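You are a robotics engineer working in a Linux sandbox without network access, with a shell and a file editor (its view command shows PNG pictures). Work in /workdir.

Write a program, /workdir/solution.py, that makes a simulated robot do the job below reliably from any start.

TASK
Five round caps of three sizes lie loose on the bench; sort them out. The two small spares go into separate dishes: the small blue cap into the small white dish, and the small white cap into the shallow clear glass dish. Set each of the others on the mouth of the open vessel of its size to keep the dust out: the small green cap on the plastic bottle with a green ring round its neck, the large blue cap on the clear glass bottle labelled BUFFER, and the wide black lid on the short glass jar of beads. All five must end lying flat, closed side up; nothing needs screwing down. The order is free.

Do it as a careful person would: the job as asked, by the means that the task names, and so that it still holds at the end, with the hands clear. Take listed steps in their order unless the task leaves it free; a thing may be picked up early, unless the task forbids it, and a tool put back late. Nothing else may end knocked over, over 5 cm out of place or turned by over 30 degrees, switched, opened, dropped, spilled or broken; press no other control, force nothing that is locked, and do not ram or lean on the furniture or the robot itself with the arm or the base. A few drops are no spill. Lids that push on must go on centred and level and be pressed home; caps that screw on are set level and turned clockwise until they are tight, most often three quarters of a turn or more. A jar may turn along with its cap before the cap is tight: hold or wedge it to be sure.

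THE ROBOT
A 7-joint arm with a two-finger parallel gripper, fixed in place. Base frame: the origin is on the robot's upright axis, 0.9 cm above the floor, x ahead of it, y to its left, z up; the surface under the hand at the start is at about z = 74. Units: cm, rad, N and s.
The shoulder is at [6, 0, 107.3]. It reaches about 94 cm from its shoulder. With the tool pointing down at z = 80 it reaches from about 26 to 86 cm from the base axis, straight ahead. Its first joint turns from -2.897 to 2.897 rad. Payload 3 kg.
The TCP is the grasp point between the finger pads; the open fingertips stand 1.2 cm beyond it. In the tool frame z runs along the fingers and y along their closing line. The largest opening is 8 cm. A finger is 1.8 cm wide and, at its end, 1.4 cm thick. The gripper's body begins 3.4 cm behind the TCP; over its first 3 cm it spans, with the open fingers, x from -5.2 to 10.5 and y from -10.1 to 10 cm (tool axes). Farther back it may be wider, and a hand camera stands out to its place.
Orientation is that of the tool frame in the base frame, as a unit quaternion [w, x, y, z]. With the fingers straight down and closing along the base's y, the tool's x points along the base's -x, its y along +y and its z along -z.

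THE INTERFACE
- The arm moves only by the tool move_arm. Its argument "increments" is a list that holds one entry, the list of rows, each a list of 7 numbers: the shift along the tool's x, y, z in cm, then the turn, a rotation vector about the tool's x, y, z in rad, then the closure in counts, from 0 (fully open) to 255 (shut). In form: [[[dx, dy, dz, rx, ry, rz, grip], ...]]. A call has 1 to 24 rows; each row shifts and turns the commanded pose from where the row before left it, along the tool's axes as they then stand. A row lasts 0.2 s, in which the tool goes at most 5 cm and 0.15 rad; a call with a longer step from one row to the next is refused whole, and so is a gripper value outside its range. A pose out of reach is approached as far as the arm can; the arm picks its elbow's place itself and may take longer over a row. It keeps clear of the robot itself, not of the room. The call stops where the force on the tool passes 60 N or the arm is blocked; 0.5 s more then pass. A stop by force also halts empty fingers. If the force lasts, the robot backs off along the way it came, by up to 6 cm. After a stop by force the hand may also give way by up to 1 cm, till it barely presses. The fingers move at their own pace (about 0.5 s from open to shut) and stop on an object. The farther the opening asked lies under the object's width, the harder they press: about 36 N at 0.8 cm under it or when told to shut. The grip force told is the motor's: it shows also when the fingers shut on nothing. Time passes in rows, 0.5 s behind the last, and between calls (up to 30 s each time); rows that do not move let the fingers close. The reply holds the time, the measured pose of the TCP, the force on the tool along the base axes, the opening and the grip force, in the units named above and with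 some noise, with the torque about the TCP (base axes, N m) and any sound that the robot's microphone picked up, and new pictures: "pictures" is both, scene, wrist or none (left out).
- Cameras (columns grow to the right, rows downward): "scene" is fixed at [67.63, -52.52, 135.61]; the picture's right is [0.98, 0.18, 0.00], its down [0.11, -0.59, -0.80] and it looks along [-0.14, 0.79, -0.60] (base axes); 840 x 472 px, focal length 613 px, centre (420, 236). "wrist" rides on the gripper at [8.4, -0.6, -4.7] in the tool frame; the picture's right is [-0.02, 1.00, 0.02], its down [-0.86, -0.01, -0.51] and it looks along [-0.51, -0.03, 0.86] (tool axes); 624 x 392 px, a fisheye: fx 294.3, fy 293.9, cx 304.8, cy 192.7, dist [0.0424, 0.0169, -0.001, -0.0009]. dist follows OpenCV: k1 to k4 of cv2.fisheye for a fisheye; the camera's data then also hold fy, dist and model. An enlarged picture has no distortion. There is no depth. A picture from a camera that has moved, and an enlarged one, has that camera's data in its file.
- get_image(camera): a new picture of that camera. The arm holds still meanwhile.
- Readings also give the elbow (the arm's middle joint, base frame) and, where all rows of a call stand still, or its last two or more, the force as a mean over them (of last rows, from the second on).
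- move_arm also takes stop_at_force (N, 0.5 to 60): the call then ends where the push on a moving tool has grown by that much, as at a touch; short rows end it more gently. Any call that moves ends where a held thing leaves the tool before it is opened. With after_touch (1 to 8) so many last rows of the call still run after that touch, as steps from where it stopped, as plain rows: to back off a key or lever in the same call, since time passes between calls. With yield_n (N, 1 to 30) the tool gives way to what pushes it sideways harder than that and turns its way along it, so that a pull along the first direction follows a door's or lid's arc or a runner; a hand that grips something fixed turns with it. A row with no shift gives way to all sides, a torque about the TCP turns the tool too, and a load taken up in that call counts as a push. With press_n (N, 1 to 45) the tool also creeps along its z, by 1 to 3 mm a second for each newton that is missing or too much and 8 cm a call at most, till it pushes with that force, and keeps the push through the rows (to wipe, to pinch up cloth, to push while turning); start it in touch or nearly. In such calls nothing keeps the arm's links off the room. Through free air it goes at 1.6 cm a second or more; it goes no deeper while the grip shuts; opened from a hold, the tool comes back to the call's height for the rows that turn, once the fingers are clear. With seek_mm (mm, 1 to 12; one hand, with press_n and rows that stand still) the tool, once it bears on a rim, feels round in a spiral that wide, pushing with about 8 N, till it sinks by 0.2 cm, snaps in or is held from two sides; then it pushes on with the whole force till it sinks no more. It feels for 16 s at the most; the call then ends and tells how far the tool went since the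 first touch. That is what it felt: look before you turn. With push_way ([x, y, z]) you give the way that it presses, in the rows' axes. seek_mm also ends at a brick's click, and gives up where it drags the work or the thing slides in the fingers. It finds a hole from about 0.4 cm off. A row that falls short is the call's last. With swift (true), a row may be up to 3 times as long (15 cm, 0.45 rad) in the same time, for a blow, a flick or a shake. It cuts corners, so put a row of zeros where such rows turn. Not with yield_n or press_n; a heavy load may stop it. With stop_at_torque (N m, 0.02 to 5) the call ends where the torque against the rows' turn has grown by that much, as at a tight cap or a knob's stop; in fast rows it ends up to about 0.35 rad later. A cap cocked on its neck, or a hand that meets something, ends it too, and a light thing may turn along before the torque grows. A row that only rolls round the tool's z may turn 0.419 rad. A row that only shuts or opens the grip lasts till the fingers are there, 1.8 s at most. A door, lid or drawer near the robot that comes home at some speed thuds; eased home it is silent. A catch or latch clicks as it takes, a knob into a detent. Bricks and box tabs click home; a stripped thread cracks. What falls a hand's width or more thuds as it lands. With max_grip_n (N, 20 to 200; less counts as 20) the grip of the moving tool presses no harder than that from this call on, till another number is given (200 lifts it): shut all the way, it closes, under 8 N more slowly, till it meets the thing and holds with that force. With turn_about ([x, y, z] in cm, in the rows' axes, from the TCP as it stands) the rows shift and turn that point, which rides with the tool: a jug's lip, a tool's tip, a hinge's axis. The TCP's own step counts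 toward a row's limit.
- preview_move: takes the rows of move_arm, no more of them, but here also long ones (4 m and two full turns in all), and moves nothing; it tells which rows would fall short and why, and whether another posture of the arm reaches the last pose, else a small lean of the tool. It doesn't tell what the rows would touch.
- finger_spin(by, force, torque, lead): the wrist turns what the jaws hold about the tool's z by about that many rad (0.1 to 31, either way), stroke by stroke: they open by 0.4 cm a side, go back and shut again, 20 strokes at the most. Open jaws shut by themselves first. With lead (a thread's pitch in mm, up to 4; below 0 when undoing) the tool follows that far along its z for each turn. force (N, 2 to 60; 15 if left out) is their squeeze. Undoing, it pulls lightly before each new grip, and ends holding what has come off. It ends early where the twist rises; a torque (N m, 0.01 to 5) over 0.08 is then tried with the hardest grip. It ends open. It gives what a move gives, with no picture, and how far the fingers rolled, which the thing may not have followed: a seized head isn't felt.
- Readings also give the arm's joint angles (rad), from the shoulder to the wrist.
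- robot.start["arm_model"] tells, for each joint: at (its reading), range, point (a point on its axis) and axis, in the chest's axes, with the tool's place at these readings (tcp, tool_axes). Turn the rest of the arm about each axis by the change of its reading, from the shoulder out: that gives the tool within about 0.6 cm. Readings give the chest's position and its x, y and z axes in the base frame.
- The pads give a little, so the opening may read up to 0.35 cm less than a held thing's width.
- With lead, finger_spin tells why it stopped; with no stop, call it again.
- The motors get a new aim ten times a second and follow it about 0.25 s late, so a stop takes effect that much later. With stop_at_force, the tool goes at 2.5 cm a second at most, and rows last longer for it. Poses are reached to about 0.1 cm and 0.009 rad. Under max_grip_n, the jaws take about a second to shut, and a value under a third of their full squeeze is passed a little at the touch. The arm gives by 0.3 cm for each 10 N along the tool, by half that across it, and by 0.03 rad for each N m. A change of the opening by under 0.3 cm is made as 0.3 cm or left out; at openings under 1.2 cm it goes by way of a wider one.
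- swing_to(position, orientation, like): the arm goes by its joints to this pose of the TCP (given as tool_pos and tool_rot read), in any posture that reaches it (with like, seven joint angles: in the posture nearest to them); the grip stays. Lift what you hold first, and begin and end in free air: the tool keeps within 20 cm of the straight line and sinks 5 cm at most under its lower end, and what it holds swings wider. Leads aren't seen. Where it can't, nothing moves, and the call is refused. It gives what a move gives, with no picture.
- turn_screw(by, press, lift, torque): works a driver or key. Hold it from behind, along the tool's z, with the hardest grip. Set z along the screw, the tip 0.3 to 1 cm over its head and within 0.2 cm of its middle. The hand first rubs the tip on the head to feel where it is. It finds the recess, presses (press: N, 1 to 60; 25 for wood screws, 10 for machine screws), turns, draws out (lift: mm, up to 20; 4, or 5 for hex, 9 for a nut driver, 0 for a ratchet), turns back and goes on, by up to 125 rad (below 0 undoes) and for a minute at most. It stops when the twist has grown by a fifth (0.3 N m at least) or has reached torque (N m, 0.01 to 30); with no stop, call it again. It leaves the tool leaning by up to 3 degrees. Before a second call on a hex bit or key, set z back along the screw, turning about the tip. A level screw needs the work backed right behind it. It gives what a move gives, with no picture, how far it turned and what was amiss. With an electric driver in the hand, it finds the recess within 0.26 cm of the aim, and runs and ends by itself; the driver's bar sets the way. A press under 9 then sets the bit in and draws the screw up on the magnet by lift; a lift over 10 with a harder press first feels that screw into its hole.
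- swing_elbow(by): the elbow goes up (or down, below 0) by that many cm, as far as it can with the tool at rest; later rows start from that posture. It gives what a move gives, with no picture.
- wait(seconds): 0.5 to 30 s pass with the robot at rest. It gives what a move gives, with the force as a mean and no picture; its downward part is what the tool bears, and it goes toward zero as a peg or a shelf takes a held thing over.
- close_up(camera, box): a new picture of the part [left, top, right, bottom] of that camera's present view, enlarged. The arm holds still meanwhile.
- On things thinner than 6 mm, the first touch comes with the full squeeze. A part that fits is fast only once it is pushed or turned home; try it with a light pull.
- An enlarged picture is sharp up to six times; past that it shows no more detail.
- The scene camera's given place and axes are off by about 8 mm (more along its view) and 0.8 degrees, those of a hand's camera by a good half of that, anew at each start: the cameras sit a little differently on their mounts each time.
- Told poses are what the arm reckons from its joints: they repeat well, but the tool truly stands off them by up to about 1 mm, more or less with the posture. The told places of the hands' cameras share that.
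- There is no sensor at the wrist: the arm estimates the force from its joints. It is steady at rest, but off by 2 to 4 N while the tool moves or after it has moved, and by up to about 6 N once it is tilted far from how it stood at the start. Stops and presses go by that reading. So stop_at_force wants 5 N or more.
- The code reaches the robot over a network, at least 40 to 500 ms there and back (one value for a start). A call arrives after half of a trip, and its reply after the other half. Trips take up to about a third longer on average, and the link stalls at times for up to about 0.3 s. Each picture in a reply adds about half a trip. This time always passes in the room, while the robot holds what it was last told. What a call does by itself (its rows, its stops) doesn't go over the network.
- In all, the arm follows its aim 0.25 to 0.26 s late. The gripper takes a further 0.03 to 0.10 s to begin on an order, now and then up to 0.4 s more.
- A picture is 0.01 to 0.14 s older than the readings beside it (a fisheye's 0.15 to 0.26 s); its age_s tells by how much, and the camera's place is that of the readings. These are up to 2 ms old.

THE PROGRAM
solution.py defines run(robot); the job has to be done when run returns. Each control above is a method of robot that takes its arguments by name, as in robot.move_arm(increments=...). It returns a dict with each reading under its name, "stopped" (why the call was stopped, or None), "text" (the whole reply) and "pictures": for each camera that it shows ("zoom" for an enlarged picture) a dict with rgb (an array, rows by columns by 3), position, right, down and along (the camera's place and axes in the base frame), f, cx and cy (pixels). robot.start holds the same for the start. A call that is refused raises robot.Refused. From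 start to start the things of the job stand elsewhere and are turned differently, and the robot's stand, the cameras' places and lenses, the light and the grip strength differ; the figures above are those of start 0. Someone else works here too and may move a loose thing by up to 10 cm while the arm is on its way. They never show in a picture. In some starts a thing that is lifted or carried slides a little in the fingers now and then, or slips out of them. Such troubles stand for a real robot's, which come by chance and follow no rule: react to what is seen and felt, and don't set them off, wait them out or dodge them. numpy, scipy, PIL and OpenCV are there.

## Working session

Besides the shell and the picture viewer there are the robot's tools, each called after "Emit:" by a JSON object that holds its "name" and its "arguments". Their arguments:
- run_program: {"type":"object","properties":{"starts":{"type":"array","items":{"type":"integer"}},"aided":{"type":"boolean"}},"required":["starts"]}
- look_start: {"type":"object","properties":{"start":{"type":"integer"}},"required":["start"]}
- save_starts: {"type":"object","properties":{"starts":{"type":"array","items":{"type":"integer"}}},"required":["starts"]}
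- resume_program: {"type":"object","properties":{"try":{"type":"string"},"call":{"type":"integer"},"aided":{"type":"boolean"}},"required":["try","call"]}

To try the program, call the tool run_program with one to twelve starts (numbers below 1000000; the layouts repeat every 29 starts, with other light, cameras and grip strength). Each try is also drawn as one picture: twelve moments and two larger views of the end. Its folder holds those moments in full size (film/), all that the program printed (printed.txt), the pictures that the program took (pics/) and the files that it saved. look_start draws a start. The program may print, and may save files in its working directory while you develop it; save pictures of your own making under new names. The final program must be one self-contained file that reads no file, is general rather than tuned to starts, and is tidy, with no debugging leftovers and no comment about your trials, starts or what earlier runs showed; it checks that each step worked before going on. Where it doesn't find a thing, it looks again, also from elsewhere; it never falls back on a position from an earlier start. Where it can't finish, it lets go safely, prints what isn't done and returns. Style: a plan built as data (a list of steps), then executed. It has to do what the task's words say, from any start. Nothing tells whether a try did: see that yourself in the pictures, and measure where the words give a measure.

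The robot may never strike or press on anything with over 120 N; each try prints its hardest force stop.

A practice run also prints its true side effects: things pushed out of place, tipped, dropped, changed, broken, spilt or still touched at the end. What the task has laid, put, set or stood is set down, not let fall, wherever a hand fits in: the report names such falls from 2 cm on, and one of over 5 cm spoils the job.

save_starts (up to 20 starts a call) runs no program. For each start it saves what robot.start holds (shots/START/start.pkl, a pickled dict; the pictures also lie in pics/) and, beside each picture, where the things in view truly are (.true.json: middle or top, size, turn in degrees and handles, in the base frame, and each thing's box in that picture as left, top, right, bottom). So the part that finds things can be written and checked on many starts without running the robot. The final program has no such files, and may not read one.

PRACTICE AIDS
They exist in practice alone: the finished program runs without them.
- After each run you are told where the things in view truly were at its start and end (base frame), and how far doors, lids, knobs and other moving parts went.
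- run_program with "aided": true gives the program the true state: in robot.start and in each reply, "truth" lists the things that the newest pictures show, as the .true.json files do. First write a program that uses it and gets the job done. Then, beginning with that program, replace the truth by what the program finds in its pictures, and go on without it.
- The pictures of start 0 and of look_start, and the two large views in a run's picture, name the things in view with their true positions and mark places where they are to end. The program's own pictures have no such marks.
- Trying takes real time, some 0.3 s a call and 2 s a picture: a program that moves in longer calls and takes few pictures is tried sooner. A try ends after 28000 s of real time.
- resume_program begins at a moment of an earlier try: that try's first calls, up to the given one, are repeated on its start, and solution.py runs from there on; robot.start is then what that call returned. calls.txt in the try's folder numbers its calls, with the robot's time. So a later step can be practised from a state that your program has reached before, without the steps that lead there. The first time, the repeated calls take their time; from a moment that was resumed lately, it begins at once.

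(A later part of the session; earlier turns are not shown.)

View /workdir/dev/m2.png

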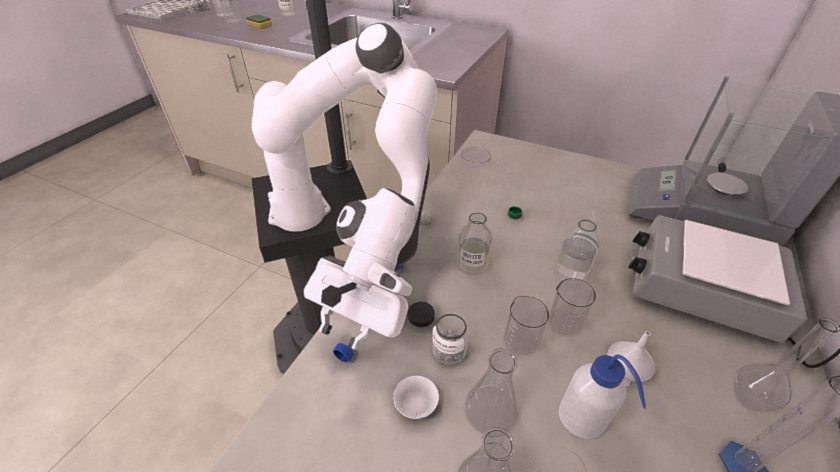

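```bash
cd /workdir && cat build.sh && wc -l parts/* solution.py && cat parts/a_head* parts/b_arm*
```

```text
#!/bin/bash
cd /workdir; cat parts/*.py "$@" > solution.py; python3 -c "import solution" ; rm -rf __pycache__
    66 parts/a_head.py
   238 parts/b_arm.py
   454 parts/c_see.py
   200 parts/d_bench.py
   148 parts/e_plan.py
   432 parts/f_job.py
  1538 solution.py
  3076 total
"""Sorts five loose caps: two into dishes, three onto the mouths of their vessels.

Lengths are in cm and angles in rad, in the base frame unless told otherwise.
"""
from contextlib import suppress
from dataclasses import dataclass, field, replace
from functools import partial
from itertools import cycle

import cv2
import numpy as np
from scipy import ndimage
from scipy.spatial.transform import Rotation

UP = np.array([0.0, 0.0, 1.0])


class Trouble(Exception):
    """A step did not work out; the text tells why."""


class Stopped(Trouble):
    """The robot ended a motion early."""


def wrap(angle):
    return (angle + np.pi) % (2 * np.pi) - np.pi


def turn(rotation_vector):
    return Rotation.from_rotvec(rotation_vector).as_matrix()


def heading(angle):
    """The level unit vector(s) at that bearing."""
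    return np.stack([np.cos(angle), np.sin(angle), np.zeros_like(angle)], axis=-1)


def apart(a, b):
    """The level distance between places."""
    return np.linalg.norm(a[..., :2] - b[..., :2], axis=-1)


def at_height(place, height):
    return np.append(place[:2], height)


def tool_frame(reply):
    """The TCP's position and the tool's axes (as columns) in a reply."""
    w, x, y, z = reply["tool_rot"]
    return np.array(reply["tool_pos"], float), Rotation.from_quat([x, y, z, w]).as_matrix()


def tool_axes(yaw, tilt):
    """Tool axes with a level closing line; yaw is the bearing of the camera's side, which tilt raises."""
    yaw, tilt = np.broadcast_arrays(np.asarray(yaw, float), np.asarray(tilt, float))
    side, sin, cos = heading(yaw), np.sin(tilt)[..., None], np.cos(tilt)[..., None]
    x, z = cos * side + sin * UP, sin * side - cos * UP
    return np.stack([x, np.cross(z, x), z], axis=-1)


def attitude(axes):
    """The yaw and tilt of these tool axes."""
    return np.arctan2(axes[..., 0, 1], -axes[..., 1, 1]), np.arctan2(axes[..., 2, 0], -axes[..., 2, 2])


# ---------------------------------------------------------------- the arm

FULL_OPENING = 8.0
FINGERTIP = 1.2          # how far the fingertips stand beyond the TCP
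FINGER_HALF_WIDTH = 0.9
GRIP_FORCE = 25          # N; thin caps give in a harder grip
MOST_ROWS = 24
LEAST_REACH, EASY_REACH = 30.0, 70.0     # from the shoulder, with the hand upright

# Balls that enclose the forearm, which holds the wrist from one side: how far behind the wrist, how far aside, radius.
FOREARM = np.array([(0, -0.8, 5.2), (0, 2, 5.4), (0, 5, 5.4), (0, 8.5, 5.8), (5, 8, 5), (10, 8, 5), (15, 7, 5),
                    (19, 4, 5.8), (24, 1, 6.2), (29, 0, 6.2), (34, 0, 6.2)])


class Kinematics:
    """The arm's joint chain; works on many postures at once."""

    def __init__(self, start):
        model = start["arm_model"]
        origin, axes = np.array(start["chest position"]), np.array(start["chest axes"])
        self.at = np.array(model["at"])
        self.limits = np.array(model["range"])
        self.points = origin + np.array(model["point"]) @ axes
        self.axes = np.array(model["axis"]) @ axes
        self.tcp = origin + np.array(model["tcp"]) @ axes
        self.tool = (np.array(model["tool_axes"]) @ axes).T
        self.shoulder = self.points[0]

    def polar(self, position):
        """Bearing and level distance from the shoulder."""
        offset = np.asarray(position)[..., :2] - self.shoulder[:2]
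        return np.arctan2(offset[..., 1], offset[..., 0]), np.linalg.norm(offset, axis=-1)

    def point_at(self, bearing, distance, height):
        return np.append(self.shoulder[:2] + distance * heading(bearing)[:2], height)

    def roll(self, bearing, yaw):
        """About where the last joint stands for this yaw; 0 has the camera toward the shoulder."""
        middle = self.limits[6].mean()
        return middle + wrap(bearing + np.pi - yaw - middle)

    def forward(self, joints):
        """TCP, tool axes, joint points and joint axes for each row of joint angles."""
        rotation, shift = np.tile(np.eye(3), (len(joints), 1, 1)), np.zeros((len(joints), 3))
        points, axes = [], []
        for point, axis, change in zip(self.points, self.axes, (joints - self.at).T):
            points.append(rotation @ point + shift)
            axes.append(rotation @ axis)
            rotation = rotation @ turn(change[:, None] * axis)
            shift = points[-1] - rotation @ point
        return rotation @ self.tcp + shift, rotation @ self.tool, np.stack(points, 1), np.stack(axes, 1)

    def solve(self, positions, yaws, tilts):
        """Elbow-up postures for the poses: the room left to the joint limits (below 0 if
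        out of reach), and the joint angles."""
        goal = tool_axes(yaws, tilts)
        bearings, _ = self.polar(positions)
        joints = np.tile([0.0, 0.6, 0.0, 1.5, 0.0, 0.8, 0.0], (len(goal), 1))
        joints[:, 0], joints[:, 6] = bearings, self.roll(bearings, yaws)
        freedom = np.array([1, 1, 0.4, 1, 1, 1, 1])
        for _ in range(60):
            tcp, tool, points, axes = self.forward(joints)
            twist = Rotation.from_matrix(goal @ tool.transpose(0, 2, 1)).as_rotvec()
            error = np.hstack([(positions - tcp) / 30, twist])
            slopes = np.concatenate([np.cross(axes, tcp[:, None] - points) / 30, axes], 2) * freedom[:, None]
            gram = slopes.transpose(0, 2, 1) @ slopes + 1e-3 * np.eye(6)
            step = freedom * (slopes @ np.linalg.solve(gram, error[..., None]))[..., 0]
            step /= np.maximum(1, np.abs(step).max(1, keepdims=True) / 0.2)
            joints = np.clip(joints + step, *self.limits.T)
        room = np.minimum(joints - self.limits[:, 0], self.limits[:, 1] - joints).min(1)
        return np.where(np.linalg.norm(error, axis=1) < 2e-3, room, -1.0), joints

    def forearm(self, joints):
        """The middles of the forearm's balls for each row of joint angles."""
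        _, _, points, axes = self.forward(joints)
        return points[:, 4, None] - FOREARM[:, :1] * axes[:, 4, None] + FOREARM[:, 1:2] * axes[:, 5, None]

    def way(self, begin, end):
        """Positions, yaws and tilts from one (position, yaw, tilt) to another; where the straight
        way is out of reach, the hand turns upright and nearer by."""
        def eased(corner):
            bearing, distance = self.polar(corner)
            return np.array([*self.point_at(bearing, min(distance, EASY_REACH), corner[2]), corner[3], 0.0])

        def way_through(*corners):
            stages = [corners[0]]
            for old, new in zip(corners, corners[1:]):
                swing = wrap(self.polar(new)[0] - self.polar(old)[0]) - (new[3] - old[3])
                count = max(np.linalg.norm(new[:3] - old[:3]) / 2.5, np.hypot(swing, new[4] - old[4]) / 0.1)
                stages += list(np.linspace(old, new, int(count) + 2)[1:])
            (bearings, distances), (_, _, heights, rolls, tilts) = self.polar(stages), np.transpose(stages)
            positions = list(map(self.point_at, bearings, np.maximum(distances, LEAST_REACH), heights))
            return np.array(positions), bearings + np.pi - rolls, tilts

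        first, last = (np.array([*place, self.roll(self.polar(place)[0], yaw), tilt]) for place, yaw, tilt in (begin, end))
        straight = way_through(first, last)
        if abs(last[3] - first[3]) < 0.3 or self.solve(*straight)[0].min() > 0.15:
            return straight
        return way_through(first, eased(first), eased(last), last)


def box_points(xs, ys, zs, spacing=1.0):
    """Points over the faces of a box."""
    lines = [np.linspace(a, b, int(np.ceil(abs(b - a) / spacing)) + 1) for a, b in (xs, ys, zs)]
    grid = np.stack(np.meshgrid(*lines, indexing="ij"), -1)
    outer = np.ones(grid.shape[:3], bool)
    outer[1:-1, 1:-1, 1:-1] = False
    return grid[outer]


def hand_points(opening):
    """The outline of the gripper and its camera, in the tool frame."""
    jaw = opening / 2
    boxes = [((-2.1, 2.1), (-10.1, 10.1), (-3.4, -6.0)), ((-3.0, 3.0), (-10.2, 10.2), (-7.0, -14.5)),
             ((-5.2, -3.0), (-1.7, 1.7), (-4.6, -10.0)), ((7.0, 10.5), (-2.2, 2.2), (-3.8, -5.0)),
             ((7.0, 11.6), (-2.2, 2.2), (-5.0, -8.0)),
             ((3.0, 8.0), (-1.0, 1.0), (-6.5, -10.0)), ((-4.4, 4.4), (-4.0, 4.0), (-11.0, -28.0))]
    for side in (-1, 1):
        boxes.append(((-0.9, 0.9), (side * jaw, side * (jaw + 1.4)), (FINGERTIP, -0.8)))
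        boxes.append(((-1.1, 1.1), (side * jaw, side * (jaw + 2.7)), (-1.8, -3.4)))
    return np.vstack([box_points(*box, spacing=1.3) for box in boxes])


def finger_drop(tilt):
    """How far the lowest corner of the fingers lies under the TCP."""
    return FINGERTIP * np.cos(tilt) + FINGER_HALF_WIDTH * np.abs(np.sin(tilt))


def glide(begin, end, step):
    """Poses (position, axes) along the straight way from one pose to another, step cm apart at most."""
    shift, twist = end[0] - begin[0], Rotation.from_matrix(end[1] @ begin[1].T).as_rotvec()
    count = int(max(np.linalg.norm(shift) / step, np.linalg.norm(twist) / 0.11)) + 1
    return [(begin[0] + part * shift, turn(part * twist) @ begin[1]) for part in np.arange(1, count + 1) / count]


class Arm:
    """Moves the tool. Each motion starts from the measured pose and checks that it has arrived."""

    def __init__(self, robot):
        self.robot = robot
        self.model = Kinematics(robot.start)
        self.reply = robot.start
        self.closure = 0

    @property
    def pose(self):
        return tool_frame(self.reply)

    @property
    def position(self):
        return self.pose[0]

    @property
    def axes(self):
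        return self.pose[1]

    @property
    def width(self):
        return self.reply["width"]

    @property
    def holds_something(self):
        return self.closure == 255 and self.width > 1.0

    @property
    def yaw_and_tilt(self):
        return attitude(self.axes)

    def rows(self, poses):
        rows = []
        for (old_position, old_axes), (position, axes) in zip([self.pose, *poses], poses):
            twist = Rotation.from_matrix(old_axes.T @ axes).as_rotvec()
            rows.append([*map(float, (position - old_position) @ old_axes), *map(float, twist), self.closure])
        return [rows]

    def can_follow(self, poses):
        chosen = np.unique(np.linspace(0, len(poses) - 1, MOST_ROWS).round().astype(int))
        try:
            return "fall short" not in self.robot.preview_move(increments=self.rows([poses[i] for i in chosen]))["text"]
        except self.robot.Refused:
            return False

    def follow(self, poses, **options):
        """Takes one row to each pose."""
        for first in range(0, len(poses), MOST_ROWS):
            part = poses[first:first + MOST_ROWS]
            self.reply = self.robot.move_arm(increments=self.rows(part), **options)
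            if self.reply["stopped"]:
                raise Stopped(self.reply["stopped"])
            if np.linalg.norm(self.position - part[-1][0]) > 1.5 or np.linalg.norm(self.axes - part[-1][1]) > 0.05:
                raise Trouble("the arm fell short of its aim")

    def line(self, goal, axes=None, step=2.0, **options):
        self.follow(glide(self.pose, (goal, self.axes if axes is None else axes), step), **options)

    def through(self, stages):
        """Poses, a row apart, from the present one through the given ones."""
        poses = [self.pose]
        for stage in stages:
            poses += glide(poses[-1], stage, 2.6)
        return poses[1:]

    def rise_to(self, height):
        if self.position[2] < height - 0.5:
            self.line(at_height(self.position, height))

    def lower_to(self, goal):
        """Comes down to the goal, but stops at anything in the way."""
        self.line(goal, step=0.5, stop_at_force=10)

    def home_in(self, goal):
        """Comes down to the goal, making up for the arm's offset on the last half centimetre."""
        self.lower_to(goal + 0.5 * UP)
        self.lower_to(goal)

    def feel_down(self, depth):
        """Sinks slowly by up to that depth, and tells whether something bears the tool."""
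        try:
            self.line(self.position - depth * UP, step=0.16, stop_at_force=6)
        except Stopped:
            return True
        return False

    def wipe(self, place):
        """Goes gently to and fro at that place, across the closing line."""
        across = heading(self.yaw_and_tilt[0])
        with suppress(Stopped):
            for shift in (0, 0.5, -0.5, 0):
                self.line(place + shift * across, step=0.15, stop_at_force=12)

    def set_opening(self, opening):
        self.closure = int(round(255 * (1 - np.clip(opening / FULL_OPENING, 0, 1))))
        self.follow([self.pose] * 3, max_grip_n=GRIP_FORCE)

    def rest(self, seconds=0.5):
        self.reply = self.robot.wait(seconds=seconds)
```

```bash
cd /workdir && cat parts/f_job*
```

```text
# ---------------------------------------------------------------- the job

HOVER = 3.0       # how high over its home a cap is held while the home is measured
RELEASE = 0.7     # how much the jaws open to let a cap go
SEAT_TRIES = [np.zeros(3), *0.1 * heading(np.arange(6) * np.pi / 3), *0.2 * heading(np.arange(10) * np.pi / 5)]

# Viewpoints: bearing off the middle of the work, distance from the shoulder, the hand's roll, its tilt.
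FIRST_LOOKS = [(bearing, 46, -np.pi, 0.45) for bearing in np.linspace(-0.6, 0.6, 5)]
MORE_LOOKS = ([(bearing, 70, -np.pi, 0.7) for bearing in np.linspace(0.52, -0.52, 6)]
              + [(bearing, 57, -np.pi, 0.6) for bearing in np.linspace(-0.62, 0.62, 6)]
              + [(0.3, 55, -1.6, 0.3), (0.15, 56, 0.0, 0.5), (-0.15, 60, 0.0, 0.0), (-0.3, 55, 1.5, 0.3)])


@dataclass
class Grip:
    """A cap in the fingers."""
    name: str
    cap: Thing       # as measured ...
    pose: tuple      # ... with the tool in this pose
    trail: list = field(default_factory=list)      # the poses through which it has been carried


class Job:
    """Carries out the steps of the plan; a step that does not work out raises Trouble."""

    def __init__(self, robot):
        self.arm = Arm(robot)
        self.model = self.arm.model
        self.eye = Eye(robot, self.arm)
        scene, start_height = robot.start["pictures"]["scene"], self.arm.position[2]
        drop = start_height - 33 - scene["position"][2]      # the scene camera is aimed at the middle of the work
        self.bearing = self.model.polar(scene["position"] + np.multiply(scene["along"], drop / scene["along"][2]))[0]
        corners = [self.model.point_at(self.bearing + bearing, distance, 0)[:2]
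                   for bearing in np.linspace(-1.1, 1.1, 9) for distance in (25, 104)]
        self.bench = Bench(np.array([np.min(corners, 0), np.max(corners, 0)]), start_height)
        self.planner = Planner(self.model, self.bench)
        self.placed = {}        # cap: home, for the caps that are set down there
        self.approach = None    # of the cap that was taken last
        self.grip = None
        self.stale = True       # whether things may stand otherwise than when last surveyed
        self.swings = cycle((0.1, -0.1, 0.25, -0.25))      # of the viewpoints, for looking again

    @property
    def held(self):
        """The cap in the fingers, where it is now."""
        return self.grip and self.grip.cap.carried(self.grip.pose, self.arm.pose)

    def tool_for(self, centre, yaw, tilt):
        """Where the TCP is when the held cap's middle is there."""
        return centre - tool_axes(yaw, tilt) @ ((self.held.centre - self.arm.position) @ self.arm.axes)

    # ------------------------------------------------------------ getting about

    def route(self, goal, yaw, tilt):
        """Poses on the way to that pose, or to one over it.

        The empty hand goes high over all things. A cap is kept as low as they allow, so that it cannot fall far.
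        """
        here = self.arm.position
        begin, end = (at_height(place, max(place[2], self.bench.travel_height)) for place in (here, goal))
        positions, yaws, tilts = self.model.way((begin, *self.arm.yaw_and_tilt), (end, yaw, tilt))
        if self.grip:
            outline = np.vstack([hand_points(self.arm.width), (self.held.edge_points()[::10] - here) @ self.arm.axes])
            heights = self.planner.lowest_heights(positions, yaws, tilts, outline)
            heights[[0, -1]] = np.maximum(heights[[0, -1]], (here[2], goal[2]))
            positions[:, 2] = ndimage.grey_closing(ndimage.maximum_filter1d(heights, 3), 5)
        return self.arm.through(zip(positions, tool_axes(yaws, tilts)))

    def travel(self, route):
        if self.grip:
            self.grip.trail += route
        self.arm.follow(route)

    def go_over(self, tool_at, tilt, marks, hover=0.0):
        """Travels to where the camera looks down on the place tool_at(yaw, tilt), in the best yaw that the arm accepts."""
        rolls = self.model.roll(self.model.polar(tool_at(YAWS, np.full(len(YAWS), tilt)))[0], YAWS)
        roll = self.model.roll(self.model.polar(self.arm.position)[0], self.arm.yaw_and_tilt[0])
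        ranking = np.argsort(0.04 * np.abs(rolls - roll) - marks)
        for yaw in YAWS[ranking[marks[ranking] > TIGHT][:20]]:
            low, axes = tool_at(yaw, tilt), tool_axes(yaw, tilt)
            route = self.route(low + hover * UP - LOOK_BACK * heading(yaw), yaw, tilt)
            if self.arm.can_follow(route + glide((at_height(low, route[-1][0][2]), axes), (low, axes), 3.0)):
                self.travel(route)
                self.check_vessels()
                return yaw
        raise Trouble("no attitude of the hand reaches there")

    def come_down(self, goal):
        """From the place of the look, goes over the goal and down to it."""
        self.travel(self.route(goal, *self.arm.yaw_and_tilt))
        self.arm.lower_to(goal)

    # ------------------------------------------------------------ looking

    def tour(self, looks, height, swing=0.0):
        """Pictures from those of the viewpoints that are in reach."""
        views = []
        for bearing, distance, roll, tilt in looks:
            bearing += self.bearing + swing
            route = self.route(self.model.point_at(bearing, distance, height), bearing + np.pi - roll, tilt)
            if self.arm.can_follow(route):
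                self.travel(route)
                views.append(self.eye.look())
        if len(views) < 2:
            raise Trouble("the viewpoints are out of reach")
        return views

    def find_bench(self):
        """Finds the bench's height and the camera's true place by the coloured caps; gives the views."""
        bench, views = self.bench, [self.eye.look()]
        caps = [name for name, kind in KINDS.items() if kind.form == "cap"]
        for swing in (0.0, 0.45, -0.45):
            views += self.tour(FIRST_LOOKS, bench.travel_height, swing)
            bench.find_height(views)
            bench.find(views, [name for name in caps if KINDS[name].colour in ("blue", "green")], slack=3)
            if bench.things:
                bench.adjust(views)
            if len(bench.things) >= 2:
                bearings = [self.model.polar(thing.centre)[0] for thing in bench.things.values()]
                self.bearing = (self.bearing + np.mean(bearings)) / 2
                views += self.tour(MORE_LOOKS, bench.travel_height + 6)
                bench.adjust(views)
                bench.find(views, caps, slack=2)
                bench.adjust(views)
                return views
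            bench.height = None
        raise Trouble("no caps are to be seen")

    def pinpoint(self, name, views):
        """Adds a close view of the thing to the views, and measures it by them."""
        def doubt(thing):
            return doubts(aside=0.5, height=0.15, size=0.03, lean=0.0 if thing.flat else 0.05, spin=0.2)

        guess = self.bench.known(name)
        views.append(self.eye.close_up(guess, self.held))
        thing, support = best_fit(round_about(guess, 0.7), views[:1], doubt(guess))
        if guess.kind.form == "cap" and len(views) == 1:
            if guess.flat:
                thing, support = or_askew(thing, support, views, guess.centre, self.bench.height, self.bench.scale)
            else:
                flat = replace(guess, scale=self.bench.scale).laid_flat()
                thing, support = max((thing, support), fit(flat, views, doubt(flat)), key=lambda pair: pair[1])
        in_sight = find_edges(views[-1], thing, 0.3).sought > 30
        if support < 0.5 or (in_sight and fit(thing, views[-1:], doubt(thing), (0.3, 0.2, 0.12))[1] < 0.35):
            raise Trouble(f"the {name} is no longer where it was seen")
        self.bench.things[name], _ = fit(thing, views, doubt(thing), (0.4, 0.2, 0.12))
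        return self.bench.things[name]

    def check_vessels(self):
        """Makes sure that the open vessels in sight stand where the hand's way was planned for."""
        view = self.eye.look(self.held)
        for name, thing in self.bench.things.items():
            steep = apart(thing.centre, view.position) < min(22, 1.5 * (view.position[2] - thing.mouth))
            if (thing.kind.form == "vessel" and steep and not self.bench.is_covered(thing)
                    and find_edges(view, thing, 0.6).sought > 60 and fit(thing, [view], doubts(0.5, 0.3))[1] < 0.3):
                raise Trouble(f"the {name} is no longer where it was seen")

    def check_grip(self):
        """Measures where the cap sits in the fingers now; tells whether it has kept its attitude."""
        cap, (x, _, z) = self.held, self.arm.axes.T
        view = self.eye.close_up(cap)
        if not self.arm.holds_something:
            raise Trouble(f"the {self.grip.name} is not in the fingers")
        slid = [cap.shifted(0.4 * way) for way in (0, -UP, z, -x, x, -z, -2 * UP, 2 * z)]
        seen, support = best_fit(slid, [view], doubts(aside=0.25, height=0.25), (0.3, 0.2, 0.12))
        if support > 0.6:
            self.grip.cap, self.grip.pose = seen, self.arm.pose
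        return support > 0.6

    def clings(self, released):
        """Whether the cap is seen to hang on one of the opened fingers, rather than where it was released."""
        cap = self.held
        view, play = self.eye.close_up(cap), self.arm.width / 2 - cap.radius
        _, staying = fit(released, [view], doubts(aside=0.1, height=0.1), (0.2, 0.12))
        for side in (-1, 1):
            guess = cap.shifted(side * play * self.arm.axes[:, 1])
            seen, support = fit(guess, [view], doubts(aside=0.3, height=0.3, lean=0.08), (0.4, 0.25, 0.12))
            if support > max(staying, 0.6) and np.linalg.norm(seen.centre - guess.centre) < 0.5:
                return True
        return False

    def lies_right(self, name, home_name):
        """Whether a close view shows the cap in or on its home, flat and closed side up."""
        home = self.bench.known(home_name)
        cap = seated(self.bench.known(name), home)
        if apart(cap.centre, self.arm.position + LOOK_BACK * heading(self.arm.yaw_and_tilt[0])) > 3:
            bearing, distance = self.model.polar(cap.centre)
            viewpoint = self.model.point_at(bearing, np.clip(distance - 9, 44, 80), self.bench.travel_height + 2)
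            self.travel(self.route(viewpoint, bearing, np.interp(distance, (50, 85), (0.3, 0.8))))
        view = self.eye.close_up(replace(cap, scale=cap.scale * max(1, home.radius / cap.radius - 0.7)))
        seen, support = best_fit(round_about(cap, 0.8, 1.7), [view], doubts(aside=0.6, height=0.3, lean=0.08))
        leeway = 0.35 if home.kind.form == "vessel" else home.radius - cap.radius + 0.2
        return (support > 0.68 and apart(seen.centre, cap.centre) < leeway and seen.flat
                and abs(seen.centre[2] - cap.centre[2]) < 0.6 * home.sink and hollowness(view, seen) < HOLLOW)

    def is_home(self, name, home_name):
        """Whether the cap has come to lie where it belongs."""
        cap, home = self.bench.known(name), self.bench.known(home_name)
        sunk = cap.flat and apart(cap.centre, home.centre) < home.radius and 0.5 < (home.mouth - cap.foot) / home.sink < 1.7
        return sunk and (home.kind.form == "vessel" or self.lies_right(name, home_name))

    # ------------------------------------------------------------ handling

    def pick_up(self, name):
        """Goes to the cap and lifts it, unless it proves to lie otherwise than thought; tells which."""
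        thought, views, bite, tilt = self.bench.known(name), [], self.approach.bite, self.approach.tilt
        yaw = self.go_over(partial(grip_point, thought, bite), tilt, self.approach.taking)
        self.arm.set_opening(opening_for(thought))
        cap = self.pinpoint(name, views)
        if not cap.on_edge and cap.upright == (hollowness(views[0], cap) > HOLLOW):
            cap = self.bench.things[name] = replace(cap, axis=-cap.axis)
        if cap.axis @ thought.axis < np.cos(0.2):
            return False
        self.come_down(grip_point(cap, bite, yaw, tilt) + (cap.half_height + 3) * UP)
        cap = self.pinpoint(name, views)
        self.arm.home_in(grip_point(cap, bite, yaw, tilt))
        self.arm.set_opening(0)
        if abs(self.arm.width - 2 * cap.radius) > 0.45:
            self.arm.set_opening(opening_for(cap))
            raise Trouble(f"the fingers did not close on the {name}")
        self.grip = Grip(name, self.bench.things.pop(name), self.arm.pose)
        self.travel(glide(self.arm.pose, (self.arm.position + 2 * UP, self.arm.axes), 0.7))
        self.check_grip()
        return True

    def grasp(self, name, home_name):
        """Lifts the cap in the grip that is planned for it, planning anew if it lies otherwise than thought."""
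        for _ in range(4):
            self.approach = self.planner.approach(name, home_name)
            if self.pick_up(name):
                return
        raise Trouble(f"it is not clear how the {name} lies")

    def let_go(self, may_retake=True):
        """Opens the fingers and lifts them a little. A cap that comes along is wiped off on what bore it."""
        name, cap, place = self.grip.name, self.held, self.arm.position
        self.arm.set_opening(self.arm.width + RELEASE)
        for depth in (0.1, 0.2, 0.3):
            self.arm.line(place + 1.3 * UP, step=0.4)
            if not self.clings(cap):
                break
            self.arm.wipe(place - depth * UP)
        else:
            if may_retake:
                self.arm.set_opening(0)
                raise Trouble(f"the {name} clings to a finger")
        self.grip, self.bench.things[name] = None, cap
        self.arm.line(place + 4 * UP, step=0.7)

    def set_on_bench(self):
        """Lowers the held cap till the bench bears it, and lets go."""
        if not self.arm.feel_down(self.held.centre[2] - self.held.half_height - self.bench.height + 1.2):
            raise Trouble("the bench is not felt under the cap")
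        name, cap = self.grip.name, self.held
        self.let_go()
        axis = cap.axis * ((1, 1, 0) if cap.lean > 1.25 else UP)
        cap = replace(cap, axis=axis / np.linalg.norm(axis))
        self.bench.things[name] = replace(cap, centre=at_height(cap.centre, self.bench.height + cap.half_height))

    def lay_aside(self):
        """Lays the held cap on a free spot, where it can be turned or taken in another way."""
        cap, (yaw, tilt), options = self.held, self.arm.yaw_and_tilt, []
        for spot in self.bench.free_spots(self.model):
            tool_at = partial(self.tool_for, spot + cap.half_height * UP)
            marks = self.planner.marks(tool_at, [tilt, *TURNING_TILTS[::2]], opening_for(cap), [])
            laying, turning = marks[0], marks[1:].min(0)
            if cap.on_edge:      # it can only be turned with the camera on its open side
                turning = np.roll(turning, len(YAWS) // 2 if lean_toward(cap, yaw) > 0 else 0)
                laying = np.minimum(laying, np.maximum(turning, 2 * TIGHT))
            merit = 10 * min(laying.max(), ROOMY) + max(turning.max(), -3) - 0.02 * apart(spot, cap.centre)
            options.append((merit, tool_at, laying))
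        _, tool_at, marks = max(options, key=lambda option: option[0])
        yaw = self.go_over(tool_at, tilt, marks, hover=2.0)
        self.come_down(tool_at(yaw, tilt) + 1.5 * UP)
        self.check_grip()
        self.set_on_bench()

    def tip_over(self):
        """Gives the held cap a quarter turn, as far as the camera stays clear of the bench, and sets it down."""
        yaw, _ = self.arm.yaw_and_tilt
        for tilt in TURNING_TILTS[0] - np.radians(np.arange(90, 50, -1)):
            axes = tool_axes(yaw, tilt)
            cap = self.held.carried(self.arm.pose, (np.zeros(3), axes))
            if (hand_points(0) @ axes[2]).min() > cap.centre[2] - cap.half_height + 0.2:
                break
        self.travel(glide(self.arm.pose, (self.arm.position + UP, axes), 2.0))
        self.set_on_bench()

    def seat(self, home):
        """Lowers the held cap onto the middle of its home, and feels about there till it sinks in."""
        for shift in SEAT_TRIES:
            self.arm.line(self.arm.position + (home.mouth + 1.5 - self.held.foot) * UP)
            if not self.check_grip():
                raise Trouble("the cap sits askew in the fingers")
            rim = self.arm.position + on_mouth(self.held, home).centre - self.held.centre + shift
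            with suppress(Stopped):
                self.arm.home_in(rim + 0.45 * UP)
                if not self.arm.feel_down(home.sink + 1.5):
                    raise Trouble("nothing is felt under the cap")
            if rim[2] - self.arm.position[2] > 0.62 * home.sink:
                return
        raise Trouble("the cap does not sink into place")

    def free_hand(self):
        """Raises and opens the hand, after bringing a cap that it still holds back by the way it came."""
        if self.grip:
            with suppress(Stopped):      # the loss of a cap stops the first motion after it
                self.arm.line(self.arm.position + 0.3 * UP)
            self.arm.rest()
            if self.arm.holds_something:
                way_back = self.grip.trail[::-1]
                nearest = np.argmin([apart(position, self.arm.position) for position, _ in way_back])
                with suppress(Trouble):
                    self.arm.follow(self.arm.through(way_back[nearest:-2]))
                self.set_on_bench()
            self.grip = None
        self.arm.rise_to(self.bench.travel_height)
        if self.arm.closure:
            self.arm.set_opening(FULL_OPENING)

    # ------------------------------------------------------------ the steps

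    def survey(self):
        """Finds all that is not yet done with; what does not show clearly is looked for from other places too."""
        self.free_hand()
        bench, first_time = self.bench, self.bench.height is None
        names = [name for name in KINDS if name not in (*self.placed, *self.placed.values())]
        views = self.find_bench() if first_time else self.tour(FIRST_LOOKS + MORE_LOOKS, bench.travel_height + 6)
        bench.find(views, names, least_score=SURE)
        missing = [name for name in names if name not in bench.things]
        if missing:
            bench.map_clutter(views)
            views = self.tour(FIRST_LOOKS + MORE_LOOKS, bench.travel_height + 3, next(self.swings))
            bench.find(views, missing)
        elif first_time:
            bench.adjust(views)
        for name, home_name in GOALS:
            if name not in bench.things and KINDS[home_name].form == "vessel":
                bench.find_capped(views, name, home_name)
        bench.note_places()
        bench.map_clutter(views)
        self.stale = False

    def take(self, name, home_name):
        """Picks the cap up, closed side up and in a grip that will do for its home."""
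        self.free_hand()
        if self.stale:
            self.survey()
        if self.bench.may_hide(name, home_name):
            self.grasp(name, home_name)
            self.lay_aside()
            self.survey()
        if self.is_home(name, home_name):
            self.placed[name] = home_name
            return
        for _ in range(8):
            self.grasp(name, home_name)
            if not self.approach.remedy:
                return
            getattr(self, self.approach.remedy)()
        raise Trouble(f"the {name} could not be taken the right way up")

    def put(self, name, home_name):
        """Carries the held cap to its home, sets it down and draws the hand up."""
        if name in self.placed:
            return
        home, views, shift, tilt = self.bench.known(home_name), [], self.approach.shift, self.arm.yaw_and_tilt[1]
        tool_at = partial(self.tool_for, seated(self.held, home).centre + shift)
        yaw = self.go_over(tool_at, tilt, self.approach.putting, hover=home.sink + HOVER)
        home = self.pinpoint(home_name, views)
        self.come_down(self.tool_for(on_mouth(self.held, home).centre + shift + HOVER * UP, yaw, tilt))
        home = self.pinpoint(home_name, views)
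        if home.kind.form == "bowl" or shift.any():      # there the fingers have to stay over the rim
            self.check_grip()
            place = self.tool_for(home.centre + shift, yaw, tilt)
            self.arm.home_in(at_height(place, home.mouth + 0.2 + finger_drop(tilt)))
        else:
            self.seat(home)
        self.let_go(may_retake=home.kind.form != "vessel")
        self.placed[name] = home_name
        self.travel(self.route(self.arm.position - LOOK_BACK * heading(yaw), yaw, tilt))

    def confirm(self, name, home_name):
        """Makes sure that a cap that was set down lies as it should."""
        self.free_hand()
        if name in self.placed and not self.lies_right(name, home_name):
            del self.placed[name]
            raise Trouble(f"the {name} is not seen to lie flat and closed side up at the {home_name}")

    def withdraw(self):
        """Brings the hand up and back, clear of everything."""
        self.free_hand()
        rest = self.model.point_at(self.model.polar(self.arm.position)[0], 48, self.bench.travel_height + 8)
        self.travel(self.route(rest, self.arm.yaw_and_tilt[0], 0.0))


# ---------------------------------------------------------------- the plan

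GOALS = [("small blue cap", "white dish"), ("small white cap", "glass dish"), ("black lid", "bead jar"),
         ("large blue cap", "buffer bottle"), ("small green cap", "plastic bottle")]
MOST_ROUNDS = 9


def make_plan(goals):
    """The steps for these goals, each the name of a method of Job with its arguments."""
    sorting = [(action, goal) for goal in goals for action in ("take", "put", "confirm")]
    review = [("confirm", goal) for goal in reversed(GOALS) if goal != goals[-1]]
    return [("survey", ())] + sorting + review + [("withdraw", ())]


def execute(plan, job):
    """Runs the steps; after one that fails, the others of its goal are left for the next round."""
    failed = []
    for action, goal in plan:
        try:
            if not goal or goal not in failed:
                getattr(job, action)(*goal)
        except (Trouble, job.arm.robot.Refused) as trouble:
            print(f"Step '{' '.join((action, *goal[:1]))}' failed: {trouble}")
            failed.append(goal)
            job.stale = True


def run(robot):
    job, goals = Job(robot), GOALS
    for _ in range(MOST_ROUNDS):
        execute(make_plan(goals), job)
        goals = [(cap, home) for cap, home in GOALS if cap not in job.placed]
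        if not goals:
            print("All five caps are sorted.")
            return
    print("Not done: " + "; ".join(f"the {cap} is not on or in the {home}" for cap, home in goals))
```

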